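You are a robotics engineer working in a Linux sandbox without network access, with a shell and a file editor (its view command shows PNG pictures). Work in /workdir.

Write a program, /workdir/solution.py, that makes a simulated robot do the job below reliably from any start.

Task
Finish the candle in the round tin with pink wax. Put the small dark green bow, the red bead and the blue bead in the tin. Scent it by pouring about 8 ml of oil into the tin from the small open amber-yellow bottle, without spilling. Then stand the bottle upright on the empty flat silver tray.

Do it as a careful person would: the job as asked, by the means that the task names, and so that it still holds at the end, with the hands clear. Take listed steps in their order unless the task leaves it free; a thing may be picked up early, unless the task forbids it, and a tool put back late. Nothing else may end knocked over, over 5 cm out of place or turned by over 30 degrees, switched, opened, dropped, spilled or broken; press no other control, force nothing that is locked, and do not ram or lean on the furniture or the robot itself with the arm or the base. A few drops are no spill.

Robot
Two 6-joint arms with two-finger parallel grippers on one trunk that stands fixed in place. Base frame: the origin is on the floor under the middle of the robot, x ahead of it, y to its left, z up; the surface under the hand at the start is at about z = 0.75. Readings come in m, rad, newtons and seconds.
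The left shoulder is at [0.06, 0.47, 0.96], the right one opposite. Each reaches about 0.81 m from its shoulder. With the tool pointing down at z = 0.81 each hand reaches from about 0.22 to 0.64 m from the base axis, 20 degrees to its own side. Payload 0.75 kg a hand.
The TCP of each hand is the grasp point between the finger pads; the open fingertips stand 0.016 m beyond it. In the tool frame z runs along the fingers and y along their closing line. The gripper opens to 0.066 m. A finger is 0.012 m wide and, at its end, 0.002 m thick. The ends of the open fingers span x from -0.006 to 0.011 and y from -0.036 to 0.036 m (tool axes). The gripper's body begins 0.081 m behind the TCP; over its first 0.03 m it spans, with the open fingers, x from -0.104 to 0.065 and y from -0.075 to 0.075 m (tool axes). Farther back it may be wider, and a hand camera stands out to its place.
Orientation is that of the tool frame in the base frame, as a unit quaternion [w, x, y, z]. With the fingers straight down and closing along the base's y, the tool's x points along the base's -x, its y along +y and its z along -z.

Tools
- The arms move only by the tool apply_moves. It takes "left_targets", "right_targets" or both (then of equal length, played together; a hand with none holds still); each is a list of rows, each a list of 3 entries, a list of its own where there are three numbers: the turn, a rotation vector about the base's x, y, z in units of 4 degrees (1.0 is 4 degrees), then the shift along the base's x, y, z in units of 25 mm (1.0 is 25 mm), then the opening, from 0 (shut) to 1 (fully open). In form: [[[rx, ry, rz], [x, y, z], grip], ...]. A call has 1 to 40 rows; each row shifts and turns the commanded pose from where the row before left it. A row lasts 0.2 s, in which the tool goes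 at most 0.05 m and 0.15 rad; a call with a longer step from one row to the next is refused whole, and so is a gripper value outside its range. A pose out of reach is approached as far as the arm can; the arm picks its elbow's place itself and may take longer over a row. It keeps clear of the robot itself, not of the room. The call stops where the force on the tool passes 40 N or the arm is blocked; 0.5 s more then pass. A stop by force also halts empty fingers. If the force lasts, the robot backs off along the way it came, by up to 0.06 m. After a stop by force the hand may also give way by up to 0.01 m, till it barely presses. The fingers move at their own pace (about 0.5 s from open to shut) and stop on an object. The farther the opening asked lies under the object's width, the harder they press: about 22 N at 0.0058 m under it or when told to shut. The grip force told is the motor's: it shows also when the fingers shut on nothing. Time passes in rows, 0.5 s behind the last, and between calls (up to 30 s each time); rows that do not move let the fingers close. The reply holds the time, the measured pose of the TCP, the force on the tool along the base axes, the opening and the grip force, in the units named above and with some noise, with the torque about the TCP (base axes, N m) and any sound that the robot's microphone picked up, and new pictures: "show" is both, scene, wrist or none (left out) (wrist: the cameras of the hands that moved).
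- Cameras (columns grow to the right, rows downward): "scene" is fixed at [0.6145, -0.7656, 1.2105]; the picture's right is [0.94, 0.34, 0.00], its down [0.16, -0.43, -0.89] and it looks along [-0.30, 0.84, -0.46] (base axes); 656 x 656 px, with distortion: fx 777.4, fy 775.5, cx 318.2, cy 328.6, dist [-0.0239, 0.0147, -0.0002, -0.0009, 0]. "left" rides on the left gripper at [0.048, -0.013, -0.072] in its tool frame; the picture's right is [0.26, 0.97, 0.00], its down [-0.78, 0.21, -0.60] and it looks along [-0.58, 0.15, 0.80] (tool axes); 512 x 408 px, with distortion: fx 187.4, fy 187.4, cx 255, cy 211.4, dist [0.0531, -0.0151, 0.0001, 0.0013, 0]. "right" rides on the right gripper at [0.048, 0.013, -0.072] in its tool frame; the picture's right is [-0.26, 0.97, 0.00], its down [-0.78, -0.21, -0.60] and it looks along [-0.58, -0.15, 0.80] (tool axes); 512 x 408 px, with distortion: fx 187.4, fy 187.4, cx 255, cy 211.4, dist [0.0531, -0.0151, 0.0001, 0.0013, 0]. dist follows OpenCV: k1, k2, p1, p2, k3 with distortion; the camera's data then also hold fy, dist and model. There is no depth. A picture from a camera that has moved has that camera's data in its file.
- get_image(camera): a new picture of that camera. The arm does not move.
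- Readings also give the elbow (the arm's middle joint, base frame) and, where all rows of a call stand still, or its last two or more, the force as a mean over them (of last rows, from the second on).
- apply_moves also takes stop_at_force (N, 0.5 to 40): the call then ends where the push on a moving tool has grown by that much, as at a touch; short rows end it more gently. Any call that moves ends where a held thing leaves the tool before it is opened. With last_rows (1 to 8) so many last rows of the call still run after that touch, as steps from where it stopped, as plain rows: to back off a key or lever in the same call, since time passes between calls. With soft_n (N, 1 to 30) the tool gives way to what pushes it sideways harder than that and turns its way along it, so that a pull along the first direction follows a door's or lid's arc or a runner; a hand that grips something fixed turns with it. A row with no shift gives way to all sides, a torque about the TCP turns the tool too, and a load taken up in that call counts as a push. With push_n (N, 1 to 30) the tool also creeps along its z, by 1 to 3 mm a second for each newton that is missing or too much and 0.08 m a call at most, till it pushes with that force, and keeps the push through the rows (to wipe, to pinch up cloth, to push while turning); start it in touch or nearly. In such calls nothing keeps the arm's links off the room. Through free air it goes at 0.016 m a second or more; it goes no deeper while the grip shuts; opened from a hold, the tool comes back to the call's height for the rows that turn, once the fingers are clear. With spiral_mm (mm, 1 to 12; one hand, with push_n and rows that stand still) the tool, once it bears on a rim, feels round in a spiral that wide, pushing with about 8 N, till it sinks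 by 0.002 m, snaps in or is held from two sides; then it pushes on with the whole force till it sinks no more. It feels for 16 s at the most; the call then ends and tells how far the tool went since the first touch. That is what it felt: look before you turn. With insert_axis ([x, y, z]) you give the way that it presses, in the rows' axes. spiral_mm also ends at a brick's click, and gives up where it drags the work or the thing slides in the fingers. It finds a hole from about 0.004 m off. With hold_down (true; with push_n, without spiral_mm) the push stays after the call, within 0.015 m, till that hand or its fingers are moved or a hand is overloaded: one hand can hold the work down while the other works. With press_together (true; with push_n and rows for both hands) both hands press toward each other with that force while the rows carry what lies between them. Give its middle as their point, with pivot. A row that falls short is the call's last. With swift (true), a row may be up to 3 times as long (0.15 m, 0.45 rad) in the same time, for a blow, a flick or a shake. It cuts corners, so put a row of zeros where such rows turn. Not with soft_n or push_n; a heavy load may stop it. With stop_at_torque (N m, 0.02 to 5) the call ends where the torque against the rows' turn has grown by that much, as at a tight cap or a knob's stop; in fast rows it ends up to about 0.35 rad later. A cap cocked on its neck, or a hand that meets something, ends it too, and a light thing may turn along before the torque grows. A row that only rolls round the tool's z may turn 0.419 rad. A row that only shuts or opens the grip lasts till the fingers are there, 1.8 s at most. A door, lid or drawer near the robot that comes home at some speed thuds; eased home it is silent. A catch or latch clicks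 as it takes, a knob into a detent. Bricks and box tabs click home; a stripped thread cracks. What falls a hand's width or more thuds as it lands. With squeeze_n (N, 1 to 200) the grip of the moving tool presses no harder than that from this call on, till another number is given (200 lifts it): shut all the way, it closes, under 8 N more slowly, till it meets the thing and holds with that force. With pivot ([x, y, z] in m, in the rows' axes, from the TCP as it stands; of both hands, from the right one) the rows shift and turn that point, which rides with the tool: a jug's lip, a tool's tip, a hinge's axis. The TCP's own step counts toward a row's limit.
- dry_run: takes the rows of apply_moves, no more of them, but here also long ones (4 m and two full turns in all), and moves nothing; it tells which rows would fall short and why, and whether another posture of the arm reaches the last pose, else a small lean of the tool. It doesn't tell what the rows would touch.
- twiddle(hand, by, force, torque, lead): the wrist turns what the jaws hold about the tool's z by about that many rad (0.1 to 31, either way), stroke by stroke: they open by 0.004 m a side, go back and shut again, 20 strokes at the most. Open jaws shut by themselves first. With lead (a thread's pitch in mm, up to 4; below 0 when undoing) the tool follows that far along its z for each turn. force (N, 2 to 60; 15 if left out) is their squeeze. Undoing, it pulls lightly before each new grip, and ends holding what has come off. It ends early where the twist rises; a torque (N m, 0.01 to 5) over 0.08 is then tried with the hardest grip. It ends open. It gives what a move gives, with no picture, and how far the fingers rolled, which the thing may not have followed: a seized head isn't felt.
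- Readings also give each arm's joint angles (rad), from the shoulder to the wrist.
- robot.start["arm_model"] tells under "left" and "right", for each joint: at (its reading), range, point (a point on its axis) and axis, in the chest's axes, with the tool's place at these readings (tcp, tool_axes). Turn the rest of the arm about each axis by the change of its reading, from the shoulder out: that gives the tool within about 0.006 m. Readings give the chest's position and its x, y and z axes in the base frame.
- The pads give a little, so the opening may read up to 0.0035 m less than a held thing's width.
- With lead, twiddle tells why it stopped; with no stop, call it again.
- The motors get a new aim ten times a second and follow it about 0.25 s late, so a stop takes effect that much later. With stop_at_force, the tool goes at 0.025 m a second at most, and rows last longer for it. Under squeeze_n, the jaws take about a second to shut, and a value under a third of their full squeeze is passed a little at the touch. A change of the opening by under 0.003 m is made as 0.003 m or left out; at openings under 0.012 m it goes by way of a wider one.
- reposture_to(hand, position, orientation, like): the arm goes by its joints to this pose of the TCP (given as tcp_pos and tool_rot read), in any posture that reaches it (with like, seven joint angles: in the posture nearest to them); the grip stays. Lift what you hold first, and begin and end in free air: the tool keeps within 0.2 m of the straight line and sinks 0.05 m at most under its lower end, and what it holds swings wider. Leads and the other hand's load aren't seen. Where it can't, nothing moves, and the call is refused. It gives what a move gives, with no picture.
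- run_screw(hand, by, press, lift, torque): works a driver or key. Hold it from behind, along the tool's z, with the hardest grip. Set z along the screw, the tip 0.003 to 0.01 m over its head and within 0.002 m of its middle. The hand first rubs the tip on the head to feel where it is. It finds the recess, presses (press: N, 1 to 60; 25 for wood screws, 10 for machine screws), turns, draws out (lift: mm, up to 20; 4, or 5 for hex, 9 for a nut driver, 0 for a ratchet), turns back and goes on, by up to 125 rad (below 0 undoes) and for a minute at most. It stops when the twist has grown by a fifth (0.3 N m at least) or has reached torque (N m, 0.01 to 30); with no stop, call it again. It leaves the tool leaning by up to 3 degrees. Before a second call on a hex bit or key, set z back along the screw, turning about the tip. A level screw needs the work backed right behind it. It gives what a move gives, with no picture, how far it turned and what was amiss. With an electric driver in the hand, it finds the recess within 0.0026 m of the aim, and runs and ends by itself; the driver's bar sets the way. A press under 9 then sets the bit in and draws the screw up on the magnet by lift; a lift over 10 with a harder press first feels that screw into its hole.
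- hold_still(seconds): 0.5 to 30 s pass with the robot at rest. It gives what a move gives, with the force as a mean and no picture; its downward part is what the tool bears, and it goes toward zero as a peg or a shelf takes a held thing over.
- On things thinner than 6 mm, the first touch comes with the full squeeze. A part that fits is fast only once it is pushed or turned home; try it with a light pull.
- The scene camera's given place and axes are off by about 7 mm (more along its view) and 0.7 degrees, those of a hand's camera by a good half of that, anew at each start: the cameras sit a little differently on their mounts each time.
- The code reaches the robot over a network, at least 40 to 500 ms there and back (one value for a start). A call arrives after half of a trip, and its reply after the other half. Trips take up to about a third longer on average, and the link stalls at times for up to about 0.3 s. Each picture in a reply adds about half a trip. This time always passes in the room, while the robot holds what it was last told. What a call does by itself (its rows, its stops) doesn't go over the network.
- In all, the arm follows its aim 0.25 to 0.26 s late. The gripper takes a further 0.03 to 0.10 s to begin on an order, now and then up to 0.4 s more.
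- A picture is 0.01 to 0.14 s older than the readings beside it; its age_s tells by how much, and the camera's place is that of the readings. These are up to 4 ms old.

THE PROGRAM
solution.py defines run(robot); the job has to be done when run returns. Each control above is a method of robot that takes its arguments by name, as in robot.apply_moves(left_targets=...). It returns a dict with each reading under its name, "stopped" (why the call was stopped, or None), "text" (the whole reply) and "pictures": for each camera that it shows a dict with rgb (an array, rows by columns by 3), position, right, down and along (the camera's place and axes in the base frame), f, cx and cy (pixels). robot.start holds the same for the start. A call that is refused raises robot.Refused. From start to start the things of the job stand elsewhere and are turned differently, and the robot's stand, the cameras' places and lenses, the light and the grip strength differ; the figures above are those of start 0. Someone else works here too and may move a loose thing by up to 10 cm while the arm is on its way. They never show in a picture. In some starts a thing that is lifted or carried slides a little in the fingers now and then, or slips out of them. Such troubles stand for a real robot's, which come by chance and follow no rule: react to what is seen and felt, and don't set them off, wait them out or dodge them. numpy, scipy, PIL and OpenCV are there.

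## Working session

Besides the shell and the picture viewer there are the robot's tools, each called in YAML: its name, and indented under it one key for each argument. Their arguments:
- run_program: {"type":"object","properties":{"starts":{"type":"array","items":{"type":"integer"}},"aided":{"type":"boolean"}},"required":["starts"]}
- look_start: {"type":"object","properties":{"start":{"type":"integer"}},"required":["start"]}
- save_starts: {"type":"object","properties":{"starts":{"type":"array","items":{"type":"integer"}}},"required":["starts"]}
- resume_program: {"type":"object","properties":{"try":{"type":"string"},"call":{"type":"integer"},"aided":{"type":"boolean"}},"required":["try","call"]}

Start 0 reads:
t: 0.0
left_tcp_pos: [0.3498, 0.0542, 1.0047]
left_tool_rot: [-0.004, 0.001, 1.0, 0.005]
left_ft_force: [0.2, 0.3, -0.1]
left_ft_torque: [-0.01, 0.0, -0.02]
left_gripper_width: 0.0659
left_grasp_force: 0.0
left_joint angles: [0.962, 0.562, 0.0, 0.935, 0.002, 1.658, 0.96]
left_elbow: [0.1801, 0.2981, 1.1817]
right_tcp_pos: [0.4262, -0.3567, 1.0107]
right_tool_rot: [-0.004, 0.0, 1.0, -0.003]
right_ft_force: [-0.5, -0.5, 0.3]
right_ft_torque: [-0.02, -0.05, -0.01]
right_gripper_width: 0.0659
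right_grasp_force: 0.1
right_joint angles: [0.3, 0.098, 0.0, 1.614, -0.002, 1.44, 0.3]
right_elbow: [0.1449, -0.4442, 1.2531]
chest position: [0.0001, -0.0002, 0.96]
chest axes: [[1.0, 0.0, 0.0], [0.0, 1.0, 0.0], [0.0, 0.0, 1.0]]
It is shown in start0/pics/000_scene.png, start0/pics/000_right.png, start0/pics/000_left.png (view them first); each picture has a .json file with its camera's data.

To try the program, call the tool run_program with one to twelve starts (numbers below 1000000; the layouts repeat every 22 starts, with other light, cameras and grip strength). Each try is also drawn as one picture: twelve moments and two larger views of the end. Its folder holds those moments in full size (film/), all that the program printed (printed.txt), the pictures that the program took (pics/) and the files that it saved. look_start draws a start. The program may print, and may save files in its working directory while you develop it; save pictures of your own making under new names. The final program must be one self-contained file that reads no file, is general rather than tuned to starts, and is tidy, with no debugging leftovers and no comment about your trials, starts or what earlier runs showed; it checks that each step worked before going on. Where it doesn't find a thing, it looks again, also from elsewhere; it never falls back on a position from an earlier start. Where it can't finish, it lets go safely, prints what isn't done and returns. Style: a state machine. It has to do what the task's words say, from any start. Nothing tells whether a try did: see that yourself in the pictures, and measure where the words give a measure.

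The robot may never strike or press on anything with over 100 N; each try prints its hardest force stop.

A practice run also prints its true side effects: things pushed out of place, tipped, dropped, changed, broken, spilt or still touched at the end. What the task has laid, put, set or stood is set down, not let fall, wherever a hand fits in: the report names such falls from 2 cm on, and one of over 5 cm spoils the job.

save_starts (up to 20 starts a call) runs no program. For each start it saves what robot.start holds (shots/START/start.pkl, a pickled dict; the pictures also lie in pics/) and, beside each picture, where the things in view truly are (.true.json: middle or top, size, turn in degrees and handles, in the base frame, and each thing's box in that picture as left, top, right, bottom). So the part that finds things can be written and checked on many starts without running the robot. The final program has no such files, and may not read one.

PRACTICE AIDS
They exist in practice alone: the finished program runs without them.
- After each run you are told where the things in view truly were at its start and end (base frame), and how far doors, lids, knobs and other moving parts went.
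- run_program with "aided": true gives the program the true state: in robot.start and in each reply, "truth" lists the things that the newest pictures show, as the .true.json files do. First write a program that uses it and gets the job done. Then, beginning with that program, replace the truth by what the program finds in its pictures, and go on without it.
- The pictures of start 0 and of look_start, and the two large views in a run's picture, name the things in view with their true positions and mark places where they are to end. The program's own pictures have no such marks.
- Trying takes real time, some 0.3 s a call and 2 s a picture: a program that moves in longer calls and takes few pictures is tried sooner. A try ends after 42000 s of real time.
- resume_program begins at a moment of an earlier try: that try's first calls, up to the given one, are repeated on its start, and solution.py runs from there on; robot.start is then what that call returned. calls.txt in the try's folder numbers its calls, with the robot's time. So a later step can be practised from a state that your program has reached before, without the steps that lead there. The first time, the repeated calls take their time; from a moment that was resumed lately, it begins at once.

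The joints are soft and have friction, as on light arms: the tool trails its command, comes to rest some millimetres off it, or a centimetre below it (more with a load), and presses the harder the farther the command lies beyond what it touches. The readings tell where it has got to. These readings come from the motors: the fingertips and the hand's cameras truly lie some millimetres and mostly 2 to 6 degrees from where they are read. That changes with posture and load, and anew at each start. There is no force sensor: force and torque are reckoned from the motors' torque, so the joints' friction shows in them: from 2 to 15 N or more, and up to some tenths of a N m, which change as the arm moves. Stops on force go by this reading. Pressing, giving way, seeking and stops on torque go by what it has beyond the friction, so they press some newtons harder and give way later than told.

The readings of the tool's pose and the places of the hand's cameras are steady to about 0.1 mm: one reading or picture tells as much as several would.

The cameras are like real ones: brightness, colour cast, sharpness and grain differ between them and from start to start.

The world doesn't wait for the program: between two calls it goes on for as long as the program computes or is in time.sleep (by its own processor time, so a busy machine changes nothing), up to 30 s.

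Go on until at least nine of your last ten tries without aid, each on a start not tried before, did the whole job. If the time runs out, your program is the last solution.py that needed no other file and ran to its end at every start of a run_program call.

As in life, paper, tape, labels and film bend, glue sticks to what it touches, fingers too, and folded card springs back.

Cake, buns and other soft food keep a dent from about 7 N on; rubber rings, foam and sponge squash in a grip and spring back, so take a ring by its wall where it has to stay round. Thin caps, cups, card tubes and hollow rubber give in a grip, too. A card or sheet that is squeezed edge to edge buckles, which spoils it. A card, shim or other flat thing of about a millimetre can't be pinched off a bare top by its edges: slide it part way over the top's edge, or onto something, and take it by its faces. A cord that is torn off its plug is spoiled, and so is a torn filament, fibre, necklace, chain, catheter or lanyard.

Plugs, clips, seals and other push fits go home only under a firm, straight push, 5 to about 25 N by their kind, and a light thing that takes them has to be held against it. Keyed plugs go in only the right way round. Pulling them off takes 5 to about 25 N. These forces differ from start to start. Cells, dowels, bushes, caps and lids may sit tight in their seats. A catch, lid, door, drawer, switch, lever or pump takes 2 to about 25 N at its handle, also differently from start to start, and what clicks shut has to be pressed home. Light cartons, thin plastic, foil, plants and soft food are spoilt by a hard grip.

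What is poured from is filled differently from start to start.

```bash
cd /workdir; ls -laR . | head -50; cat start0/pics/*.json; nproc; free -g; python3 -c "import cv2, scipy, numpy, sys; print(cv2.__version__, scipy.__version__, numpy.__version__, sys.version)"
```

```text
.:
total 16
drwxr-xr-x  4 agent agent 4096 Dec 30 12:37 .
drwxr-xr-x 22 root  root  4096 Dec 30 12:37 ..
drwxr-xr-x  2 agent agent 4096 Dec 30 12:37 pics
drwxr-xr-x  3 agent agent 4096 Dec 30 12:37 start0

./pics:
total 8
drwxr-xr-x 2 agent agent 4096 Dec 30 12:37 .
drwxr-xr-x 4 agent agent 4096 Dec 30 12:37 ..

./start0:
total 12
drwxr-xr-x 3 agent agent 4096 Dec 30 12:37 .
drwxr-xr-x 4 agent agent 4096 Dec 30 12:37 ..
drwxr-xr-x 2 agent agent 4096 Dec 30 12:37 pics

./start0/pics:
total 1316
drwxr-xr-x 2 agent agent   4096 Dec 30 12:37 .
drwxr-xr-x 3 agent agent   4096 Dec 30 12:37 ..
-rw-r--r-- 1 agent agent    274 Jan  1  1970 000_left.json
-rw-r--r-- 1 agent agent 352157 Jan  1  1970 000_left.png
-rw-r--r-- 1 agent agent    274 Jan  1  1970 000_right.json
-rw-r--r-- 1 agent agent 288017 Jan  1  1970 000_right.png
-rw-r--r-- 1 agent agent    276 Jan  1  1970 000_scene.json
-rw-r--r-- 1 agent agent 681092 Jan  1  1970 000_scene.png
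{"position": [0.3017, 0.0407, 1.0786], "right": [-0.2545, 0.967, 0.0127], "down": [0.7799, 0.1975, 0.594], "along": [0.5719, 0.1611, -0.8044], "f": 187.4, "cx": 255.0, "cy": 211.4, "fy": 187.4, "dist": [0.0531, -0.0151, 0.0001, 0.0013, 0], "model": "radial", "age_s": 0.092}{"position": [0.3781, -0.3432, 1.0838], "right": [0.256, 0.9667, -0.0048], "down": [0.7798, -0.2036, 0.592], "along": [0.5712, -0.1553, -0.806], "f": 187.4, "cx": 255.0, "cy": 211.4, "fy": 187.4, "dist": [0.0531, -0.0151, 0.0001, 0.0013, 0], "model": "radial", "age_s": 0.1}{"position": [0.6145, -0.7656, 1.2105], "right": [0.9408, 0.339, 0.0], "down": [0.1561, -0.4332, -0.8877], "along": [-0.301, 0.8351, -0.4604], "f": 777.4, "cx": 318.2, "cy": 328.6, "fy": 775.5, "dist": [-0.0239, 0.0147, -0.0002, -0.0009, 0], "model": "radial", "age_s": 0.098}2
               total        used        free      shared  buff/cache   available
Mem:               3           0           3           0           0           3
Swap:              0           0           0
4.12.0 1.16.1 2.3.5 3.13.15 (main, Aug  5 2026, 12:25:43) [GCC 15.3.0]
```

View /workdir/start0/pics/000_scene.png

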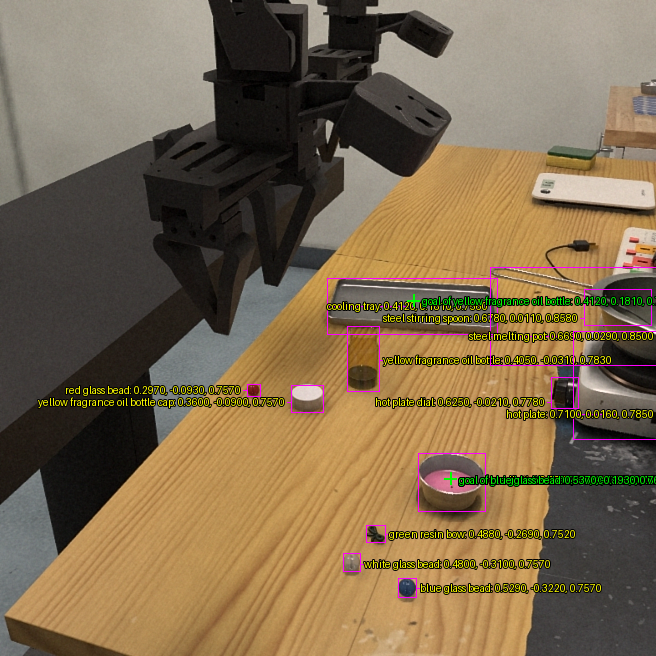

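View /workdir/start0/pics/000_right.png

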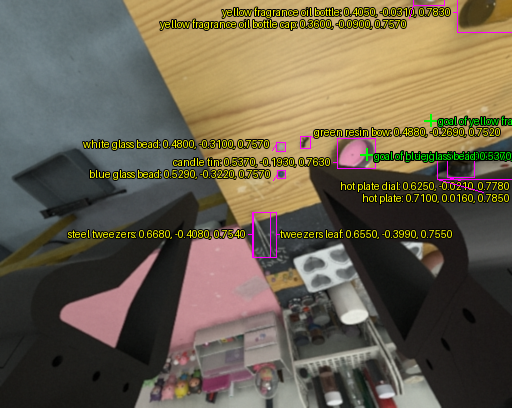

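View /workdir/start0/pics/000_left.png

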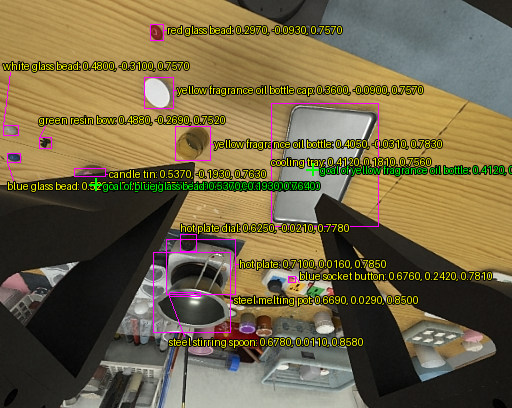

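save_starts:
  starts: [0,1,2,3,4,5,6,7,8,9,10,11,12,13,14,15,16,17,18,19]

```text
shots/0: start.pkl, pics/000_scene.true.json, pics/000_right.true.json, pics/000_left.true.json
shots/1: start.pkl, pics/000_scene.true.json, pics/000_right.true.json, pics/000_left.true.json
shots/2: start.pkl, pics/000_scene.true.json, pics/000_right.true.json, pics/000_left.true.json
shots/3: start.pkl, pics/000_scene.true.json, pics/000_right.true.json, pics/000_left.true.json
shots/4: start.pkl, pics/000_scene.true.json, pics/000_right.true.json, pics/000_left.true.json
shots/5: start.pkl, pics/000_scene.true.json, pics/000_right.true.json, pics/000_left.true.json
shots/6: start.pkl, pics/000_scene.true.json, pics/000_right.true.json, pics/000_left.true.json
shots/7: start.pkl, pics/000_scene.true.json, pics/000_right.true.json, pics/000_left.true.json
shots/8: start.pkl, pics/000_scene.true.json, pics/000_right.true.json, pics/000_left.true.json
shots/9: start.pkl, pics/000_scene.true.json, pics/000_right.true.json, pics/000_left.true.json
shots/10: start.pkl, pics/000_scene.true.json, pics/000_right.true.json, pics/000_left.true.json
shots/11: start.pkl, pics/000_scene.true.json, pics/000_right.true.json, pics/000_left.true.json
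shots/12: start.pkl, pics/000_scene.true.json, pics/000_right.true.json, pics/000_left.true.json
shots/13: start.pkl, pics/000_scene.true.json, pics/000_right.true.json, pics/000_left.true.json
shots/14: start.pkl, pics/000_scene.true.json, pics/000_right.true.json, pics/000_left.true.json
shots/15: start.pkl, pics/000_scene.true.json, pics/000_right.true.json, pics/000_left.true.json
shots/16: start.pkl, pics/000_scene.true.json, pics/000_right.true.json, pics/000_left.true.json
shots/17: start.pkl, pics/000_scene.true.json, pics/000_right.true.json, pics/000_left.true.json
shots/18: start.pkl, pics/000_scene.true.json, pics/000_right.true.json, pics/000_left.true.json
shots/19: start.pkl, pics/000_scene.true.json, pics/000_right.true.json, pics/000_left.true.json
```

save_starts:
  starts: [20,21,22,23,24,25,26,27,28,29,30,31,32,33,34,35,36,37,38,39]

```text
shots/20: start.pkl, pics/000_scene.true.json, pics/000_right.true.json, pics/000_left.true.json
shots/21: start.pkl, pics/000_scene.true.json, pics/000_right.true.json, pics/000_left.true.json
shots/22: start.pkl, pics/000_scene.true.json, pics/000_right.true.json, pics/000_left.true.json
shots/23: start.pkl, pics/000_scene.true.json, pics/000_right.true.json, pics/000_left.true.json
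shots/24: start.pkl, pics/000_scene.true.json, pics/000_right.true.json, pics/000_left.true.json
shots/25: start.pkl, pics/000_scene.true.json, pics/000_right.true.json, pics/000_left.true.json
shots/26: start.pkl, pics/000_scene.true.json, pics/000_right.true.json, pics/000_left.true.json
shots/27: start.pkl, pics/000_scene.true.json, pics/000_right.true.json, pics/000_left.true.json
shots/28: start.pkl, pics/000_scene.true.json, pics/000_right.true.json, pics/000_left.true.json
shots/29: start.pkl, pics/000_scene.true.json, pics/000_right.true.json, pics/000_left.true.json
shots/30: start.pkl, pics/000_scene.true.json, pics/000_right.true.json, pics/000_left.true.json
shots/31: start.pkl, pics/000_scene.true.json, pics/000_right.true.json, pics/000_left.true.json
shots/32: start.pkl, pics/000_scene.true.json, pics/000_right.true.json, pics/000_left.true.json
shots/33: start.pkl, pics/000_scene.true.json, pics/000_right.true.json, pics/000_left.true.json
shots/34: start.pkl, pics/000_scene.true.json, pics/000_right.true.json, pics/000_left.true.json
shots/35: start.pkl, pics/000_scene.true.json, pics/000_right.true.json, pics/000_left.true.json
shots/36: start.pkl, pics/000_scene.true.json, pics/000_right.true.json, pics/000_left.true.json
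shots/37: start.pkl, pics/000_scene.true.json, pics/000_right.true.json, pics/000_left.true.json
shots/38: start.pkl, pics/000_scene.true.json, pics/000_right.true.json, pics/000_left.true.json
shots/39: start.pkl, pics/000_scene.true.json, pics/000_right.true.json, pics/000_left.true.json
```

```bash
cd /workdir; ls -la shots/0 shots/0/pics; python3 -c "
import pickle, pprint, numpy as np
s=pickle.load(open('shots/0/start.pkl','rb'))
def sh(d,ind=0):
    for k,v in d.items():
        if isinstance(v,dict): print(' '*ind+k); sh(v,ind+2)
        elif isinstance(v,np.ndarray) and v.size>20: print(' '*ind+k,v.shape,v.dtype)
        else: print(' '*ind+k,repr(v))
sh(s)
"; for c in scene right left; do cat shots/0/pics/000_$c.true.json; echo; done
```

```text
shots/0:
total 2504
drwxr-xr-x  3 agent agent    4096 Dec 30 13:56 .
drwxr-xr-x 42 agent agent    4096 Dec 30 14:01 ..
drwxr-xr-x  2 agent agent    4096 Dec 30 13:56 pics
-rw-r--r--  1 agent agent 2549397 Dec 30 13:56 start.pkl

shots/0/pics:
total 1292
drwxr-xr-x 2 agent agent   4096 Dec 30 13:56 .
drwxr-xr-x 3 agent agent   4096 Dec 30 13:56 ..
-rw-r--r-- 1 agent agent    274 Jan  1  1970 000_left.json
-rw-r--r-- 1 agent agent 326162 Jan  1  1970 000_left.png
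-rw-r--r-- 1 agent agent   2741 Jan  1  1970 000_left.true.json
-rw-r--r-- 1 agent agent    274 Jan  1  1970 000_right.json
-rw-r--r-- 1 agent agent 273668 Jan  1  1970 000_right.png
-rw-r--r-- 1 agent agent   2661 Jan  1  1970 000_right.true.json
-rw-r--r-- 1 agent agent    276 Jan  1  1970 000_scene.json
-rw-r--r-- 1 agent agent 687473 Jan  1  1970 000_scene.png
-rw-r--r-- 1 agent agent   2724 Jan  1  1970 000_scene.true.json
stopped None
text 't: 0.0\nleft_tcp_pos: [0.3498, 0.0542, 1.0047]\nleft_tool_rot: [-0.004, 0.001, 1.0, 0.005]\nleft_ft_force: [0.2, 0.3, -0.1]\nleft_ft_torque: [-0.01, 0.0, -0.02]\nleft_gripper_width: 0.0659\nleft_grasp_force: 0.0\nleft_joint angles: [0.962, 0.562, 0.0, 0.935, 0.002, 1.658, 0.96]\nleft_elbow: [0.1801, 0.2981, 1.1817]\nright_tcp_pos: [0.4262, -0.3567, 1.0107]\nright_tool_rot: [-0.004, 0.0, 1.0, -0.003]\nright_ft_force: [-0.5, -0.5, 0.3]\nright_ft_torque: [-0.02, -0.05, -0.01]\nright_gripper_width: 0.0659\nright_grasp_force: 0.1\nright_joint angles: [0.3, 0.098, 0.0, 1.614, -0.002, 1.44, 0.3]\nright_elbow: [0.1449, -0.4442, 1.2531]\nchest position: [0.0001, -0.0002, 0.96]\nchest axes: [[1.0, 0.0, 0.0], [0.0, 1.0, 0.0], [0.0, 0.0, 1.0]]'
t 0.0
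left_tcp_pos [0.3498, 0.0542, 1.0047]
left_tool_rot [-0.004, 0.001, 1.0, 0.005]
left_ft_force [0.2, 0.3, -0.1]
left_ft_torque [-0.01, 0.0, -0.02]
left_gripper_width 0.0659
left_grasp_force 0.0
left_joint angles [0.962, 0.562, 0.0, 0.935, 0.002, 1.658, 0.96]
left_elbow [0.1801, 0.2981, 1.1817]
right_tcp_pos [0.4262, -0.3567, 1.0107]
right_tool_rot [-0.004, 0.0, 1.0, -0.003]
right_ft_force [-0.5, -0.5, 0.3]
right_ft_torque [-0.02, -0.05, -0.01]
right_gripper_width 0.0659
right_grasp_force 0.1
right_joint angles [0.3, 0.098, 0.0, 1.614, -0.002, 1.44, 0.3]
right_elbow [0.1449, -0.4442, 1.2531]
chest position [0.0001, -0.0002, 0.96]
chest axes [[1.0, 0.0, 0.0], [0.0, 1.0, 0.0], [0.0, 0.0, 1.0]]
pictures
  scene
    position array([ 0.6145, -0.7656,  1.2105])
    right array([0.9408, 0.339 , 0.    ])
    down array([ 0.1561, -0.4332, -0.8877])
    along array([-0.301 ,  0.8351, -0.4604])
    f 777.4
    cx 318.2
    cy 328.6
    fy 775.5
    dist array([-0.0239,  0.0147, -0.0002, -0.0009,  0.    ])
    model 'radial'
    age_s 0.098
    rgb (656, 656, 3) uint8
  right
    position array([ 0.3781, -0.3432,  1.0838])
    right array([ 0.256 ,  0.9667, -0.0048])
    down array([ 0.7798, -0.2036,  0.592 ])
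    along array([ 0.5712, -0.1553, -0.806 ])
    f 187.4
    cx 255.0
    cy 211.4
    fy 187.4
    dist array([ 0.0531, -0.0151,  0.0001,  0.0013,  0.    ])
    model 'radial'
    age_s 0.1
    rgb (408, 512, 3) uint8
  left
    position array([0.3017, 0.0407, 1.0786])
    right array([-0.2545,  0.967 ,  0.0127])
    down array([0.7799, 0.1975, 0.594 ])
    along array([ 0.5719,  0.1611, -0.8044])
    f 187.4
    cx 255.0
    cy 211.4
    fy 187.4
    dist array([ 0.0531, -0.0151,  0.0001,  0.0013,  0.    ])
    model 'radial'
    age_s 0.092
    rgb (408, 512, 3) uint8
arm_model
  left
    at [0.96168, 0.562, 0.0, 0.9348, 0.00105, 1.65859, 0.95906]
    range [[-3.05433, 3.05433], [-1.81514, 1.22173], [0.0, 0.0], [0.03491, 3.10669], [-3.05433, 3.05433], [-1.8326, 2.19911], [-3.05433, 3.05433]]
    point [[0.06, 0.47, -0.0481], [0.06, 0.47, 0.0], [0.06, 0.47, 0.0], [0.1803, 0.2975, 0.2221], [0.2944, 0.134, 0.2369], [0.3515, 0.0522, 0.2443], [0.3506, 0.0533, 0.1396]]
    axis [[0.0, 0.0, -1.0], [0.8202, 0.5721, 0.0], [0.0, 0.0, 0.0], [0.8202, 0.5721, 0.0], [-0.5706, 0.8179, -0.0739], [0.8202, 0.5721, -0.0011], [0.0088, -0.0106, 0.9999]]
    slides [False, False, False, False, False, False, False]
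    tcp [0.3498, 0.0543, 0.0446]
    tool_axes [[-1.0, 0.0018, 0.008], [0.0019, 0.9999, 0.0106], [-0.008, 0.0106, -0.9999]]
  right
    at [0.30072, 0.09774, 0.0, 1.61495, -0.0014, 1.43937, 0.30037]
    range [[-3.05433, 3.05433], [-1.81514, 1.22173], [0.0, 0.0], [0.03491, 3.10669], [-3.05433, 3.05433], [-1.8326, 2.19911], [-3.05433, 3.05433]]
    point [[0.06, -0.47, -0.048], [0.06, -0.47, 0.0], [0.06, -0.47, 0.0], [0.1446, -0.4438, 0.2928], [0.3337, -0.3851, 0.2645], [0.4282, -0.3558, 0.2503], [0.4272, -0.3563, 0.1456]]
    axis [[0.0, 0.0, 1.0], [-0.2961, 0.9551, 0.0], [0.0, 0.0, 0.0], [-0.2961, 0.9551, 0.0], [0.9455, 0.2932, -0.1414], [-0.2963, 0.9551, -0.0013], [-0.0096, -0.0044, -0.9999]]
    slides [False, False, False, False, False, False, False]
    tcp [0.4264, -0.3567, 0.0506]
    tool_axes [[-1.0, 0.0004, 0.0088], [0.0003, 1.0, -0.0044], [-0.0088, -0.0044, -1.0]]
{"time_s": 0.0, "things": [{"name": "green resin bow", "centre": [0.488, -0.269, 0.752], "size": [0.02, 0.012, 0.005], "yaw": -41.0, "tilt": 0, "foot_top_z": [0.75, 0.755], "box": [366, 525, 385, 542]}, {"name": "candle tin", "centre": [0.537, -0.193, 0.763], "size": [0.058, 0.056, 0.026], "yaw": 66.0, "tilt": 0, "foot_top_z": [0.75, 0.776], "box": [418, 453, 485, 511]}, {"name": "red glass bead", "centre": [0.297, -0.093, 0.757], "size": [0.014, 0.013, 0.013], "yaw": 19.0, "tilt": 0, "foot_top_z": [0.75, 0.763], "box": [247, 384, 260, 396]}, {"name": "blue glass bead", "centre": [0.529, -0.322, 0.757], "size": [0.014, 0.013, 0.013], "yaw": 5.0, "tilt": 0, "foot_top_z": [0.75, 0.763], "box": [398, 578, 416, 597]}, {"name": "yellow fragrance oil bottle", "centre": [0.405, -0.031, 0.783], "size": [0.035, 0.035, 0.067], "yaw": -56.0, "tilt": 0, "foot_top_z": [0.75, 0.817], "box": [347, 326, 379, 391]},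 {"name": "cooling tray", "centre": [0.412, 0.181, 0.756], "size": [0.13, 0.22, 0.012], "yaw": 102.0, "tilt": 0, "foot_top_z": [0.75, 0.762], "box": [327, 278, 497, 334]}, {"name": "white glass bead", "centre": [0.48, -0.31, 0.757], "size": [0.014, 0.013, 0.013], "yaw": -90.0, "tilt": 0, "foot_top_z": [0.75, 0.763], "box": [343, 553, 360, 571]}, {"name": "yellow fragrance oil bottle cap", "centre": [0.36, -0.09, 0.757], "size": [0.037, 0.035, 0.015], "yaw": -90.0, "tilt": 0, "foot_top_z": [0.75, 0.765], "box": [291, 385, 323, 412]}, {"name": "tweezers leaf", "centre": [0.655, -0.399, 0.755], "moves": "turns", "axis": [-0.03, 0.0, -1.0], "pivot": [0.605, -0.404, 0.756], "now": -0.0, "shut_open": [6.0, 0.0]}, {"name": "steel tweezers", "centre": [0.668, -0.408, 0.754], "size": [0.15, 0.008, 0.01], "yaw": 1.0, "tilt": 2, "foot_top_z": [0.747, 0.761]}, {"name": "hot plate dial", "centre": [0.625, -0.021, 0.778], "handles": [[0.62, -0.02, 0.778]], "moves": "turns", "axis": [1.0, -0.02, 0.0], "pivot": [0.634, -0.021, 0.778], "now": 0.0, "shut_open": [0.0, 243.0], "box": [551, 377, 578, 408]}, {"name": "steel stirring spoon", "centre": [0.678, 0.011, 0.858], "size": [0.135, 0.028, 0.015], "yaw": 28.0, "tilt": 27, "foot_top_z": [0.819, 0.896], "box": [584, 289, 651, 325]}, {"name": "steel melting pot", "centre": [0.669, 0.029, 0.85], "size": [0.148, 0.287, 0.06], "yaw": -97.0, "tilt": 0, "foot_top_z": [0.82, 0.88], "handles": [[0.579, 0.04, 0.875]], "box": [490, 267, 658, 365]}, {"name": "hot plate", "centre": [0.71, 0.016, 0.785], "size": [0.14, 0.148, 0.07], "yaw": -91.0, "tilt": 0, "foot_top_z": [0.75, 0.82], "box": [573, 331, 658, 439]}, {"name": "blue socket button", "centre": [0.676, 0.242, 0.781], "moves": "slides", "axis": [0.0, 0.0, -1.0], "now": -0.0, "shut_open": [0.0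, 0.003]}]}
{"time_s": 0.0, "things": [{"name": "green resin bow", "centre": [0.488, -0.269, 0.752], "size": [0.02, 0.012, 0.005], "yaw": -41.0, "tilt": 0, "foot_top_z": [0.75, 0.755], "box": [300, 136, 310, 148]}, {"name": "candle tin", "centre": [0.537, -0.193, 0.763], "size": [0.058, 0.056, 0.026], "yaw": 66.0, "tilt": 0, "foot_top_z": [0.75, 0.776], "box": [337, 138, 375, 168]}, {"name": "red glass bead", "centre": [0.297, -0.093, 0.757], "size": [0.014, 0.013, 0.013], "yaw": 19.0, "tilt": 0, "foot_top_z": [0.75, 0.763]}, {"name": "blue glass bead", "centre": [0.529, -0.322, 0.757], "size": [0.014, 0.013, 0.013], "yaw": 5.0, "tilt": 0, "foot_top_z": [0.75, 0.763], "box": [277, 170, 285, 178]}, {"name": "yellow fragrance oil bottle", "centre": [0.405, -0.031, 0.783], "size": [0.035, 0.035, 0.067], "yaw": -56.0, "tilt": 0, "foot_top_z": [0.75, 0.817], "box": [457, -7, 526, 32]}, {"name": "cooling tray", "centre": [0.412, 0.181, 0.756], "size": [0.13, 0.22, 0.012], "yaw": 102.0, "tilt": 0, "foot_top_z": [0.75, 0.762]}, {"name": "white glass bead", "centre": [0.48, -0.31, 0.757], "size": [0.014, 0.013, 0.013], "yaw": -90.0, "tilt": 0, "foot_top_z": [0.75, 0.763], "box": [276, 142, 285, 151]}, {"name": "yellow fragrance oil bottle cap", "centre": [0.36, -0.09, 0.757], "size": [0.037, 0.035, 0.015], "yaw": -90.0, "tilt": 0, "foot_top_z": [0.75, 0.765], "box": [413, -8, 444, 5]}, {"name": "tweezers leaf", "centre": [0.655, -0.399, 0.755], "moves": "turns", "axis": [-0.03, 0.0, -1.0], "pivot": [0.605, -0.404, 0.756], "now": -0.0, "shut_open": [6.0, 0.0], "box": [253, 212, 276, 257]}, {"name": "steel tweezers", "centre": [0.668, -0.408, 0.754], "size": [0.15, 0.008, 0.01], "yaw": 1.0, "tilt": 2, "foot_top_z": [0.747, 0.761], "box": [252, 212, 270, 257]}, {"name": "hot plate dial",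 "centre": [0.625, -0.021, 0.778], "handles": [[0.62, -0.02, 0.778]], "moves": "turns", "axis": [1.0, -0.02, 0.0], "pivot": [0.634, -0.021, 0.778], "now": 0.0, "shut_open": [0.0, 243.0], "box": [447, 158, 474, 177]}, {"name": "steel stirring spoon", "centre": [0.678, 0.011, 0.858], "size": [0.135, 0.028, 0.015], "yaw": 28.0, "tilt": 27, "foot_top_z": [0.819, 0.896]}, {"name": "steel melting pot", "centre": [0.669, 0.029, 0.85], "size": [0.148, 0.287, 0.06], "yaw": -97.0, "tilt": 0, "foot_top_z": [0.82, 0.88], "handles": [[0.579, 0.04, 0.875]]}, {"name": "hot plate", "centre": [0.71, 0.016, 0.785], "size": [0.14, 0.148, 0.07], "yaw": -91.0, "tilt": 0, "foot_top_z": [0.75, 0.82], "box": [437, 153, 530, 179]}, {"name": "blue socket button", "centre": [0.676, 0.242, 0.781], "moves": "slides", "axis": [0.0, 0.0, -1.0], "now": -0.0, "shut_open": [0.0, 0.003]}]}
{"time_s": 0.0, "things": [{"name": "green resin bow", "centre": [0.488, -0.269, 0.752], "size": [0.02, 0.012, 0.005], "yaw": -41.0, "tilt": 0, "foot_top_z": [0.75, 0.755], "box": [39, 137, 51, 148]}, {"name": "candle tin", "centre": [0.537, -0.193, 0.763], "size": [0.058, 0.056, 0.026], "yaw": 66.0, "tilt": 0, "foot_top_z": [0.75, 0.776], "box": [74, 168, 105, 176]}, {"name": "red glass bead", "centre": [0.297, -0.093, 0.757], "size": [0.014, 0.013, 0.013], "yaw": 19.0, "tilt": 0, "foot_top_z": [0.75, 0.763], "box": [150, 24, 163, 40]}, {"name": "blue glass bead", "centre": [0.529, -0.322, 0.757], "size": [0.014, 0.013, 0.013], "yaw": 5.0, "tilt": 0, "foot_top_z": [0.75, 0.763], "box": [7, 153, 20, 162]}, {"name": "yellow fragrance oil bottle", "centre": [0.405, -0.031, 0.783], "size": [0.035, 0.035, 0.067], "yaw": -56.0, "tilt": 0, "foot_top_z": [0.75, 0.817], "box": [175, 126, 210, 160]}, {"name": "cooling tray", "centre":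 [0.412, 0.181, 0.756], "size": [0.13, 0.22, 0.012], "yaw": 102.0, "tilt": 0, "foot_top_z": [0.75, 0.762], "box": [271, 103, 378, 226]}, {"name": "white glass bead", "centre": [0.48, -0.31, 0.757], "size": [0.014, 0.013, 0.013], "yaw": -90.0, "tilt": 0, "foot_top_z": [0.75, 0.763], "box": [3, 125, 18, 135]}, {"name": "yellow fragrance oil bottle cap", "centre": [0.36, -0.09, 0.757], "size": [0.037, 0.035, 0.015], "yaw": -90.0, "tilt": 0, "foot_top_z": [0.75, 0.765], "box": [144, 77, 173, 108]}, {"name": "tweezers leaf", "centre": [0.655, -0.399, 0.755], "moves": "turns", "axis": [-0.03, 0.0, -1.0], "pivot": [0.605, -0.404, 0.756], "now": -0.0, "shut_open": [6.0, 0.0]}, {"name": "steel tweezers", "centre": [0.668, -0.408, 0.754], "size": [0.15, 0.008, 0.01], "yaw": 1.0, "tilt": 2, "foot_top_z": [0.747, 0.761]}, {"name": "hot plate dial", "centre": [0.625, -0.021, 0.778], "handles": [[0.62, -0.02, 0.778]], "moves": "turns", "axis": [1.0, -0.02, 0.0], "pivot": [0.634, -0.021, 0.778], "now": 0.0, "shut_open": [0.0, 243.0], "box": [180, 234, 196, 251]}, {"name": "steel stirring spoon", "centre": [0.678, 0.011, 0.858], "size": [0.135, 0.028, 0.015], "yaw": 28.0, "tilt": 27, "foot_top_z": [0.819, 0.896], "box": [169, 292, 200, 296]}, {"name": "steel melting pot", "centre": [0.669, 0.029, 0.85], "size": [0.148, 0.287, 0.06], "yaw": -97.0, "tilt": 0, "foot_top_z": [0.82, 0.88], "handles": [[0.579, 0.04, 0.875]], "box": [153, 252, 230, 332]}, {"name": "hot plate", "centre": [0.71, 0.016, 0.785], "size": [0.14, 0.148, 0.07], "yaw": -91.0, "tilt": 0, "foot_top_z": [0.75, 0.82], "box": [166, 239, 235, 294]}, {"name": "blue socket button", "centre": [0.676, 0.242, 0.781], "moves": "slides", "axis": [0.0, 0.0, -1.0], "now": -0.0, "shut_open": [0.0, 0.003], "box": [288, 276, 295, 282]}]}
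```

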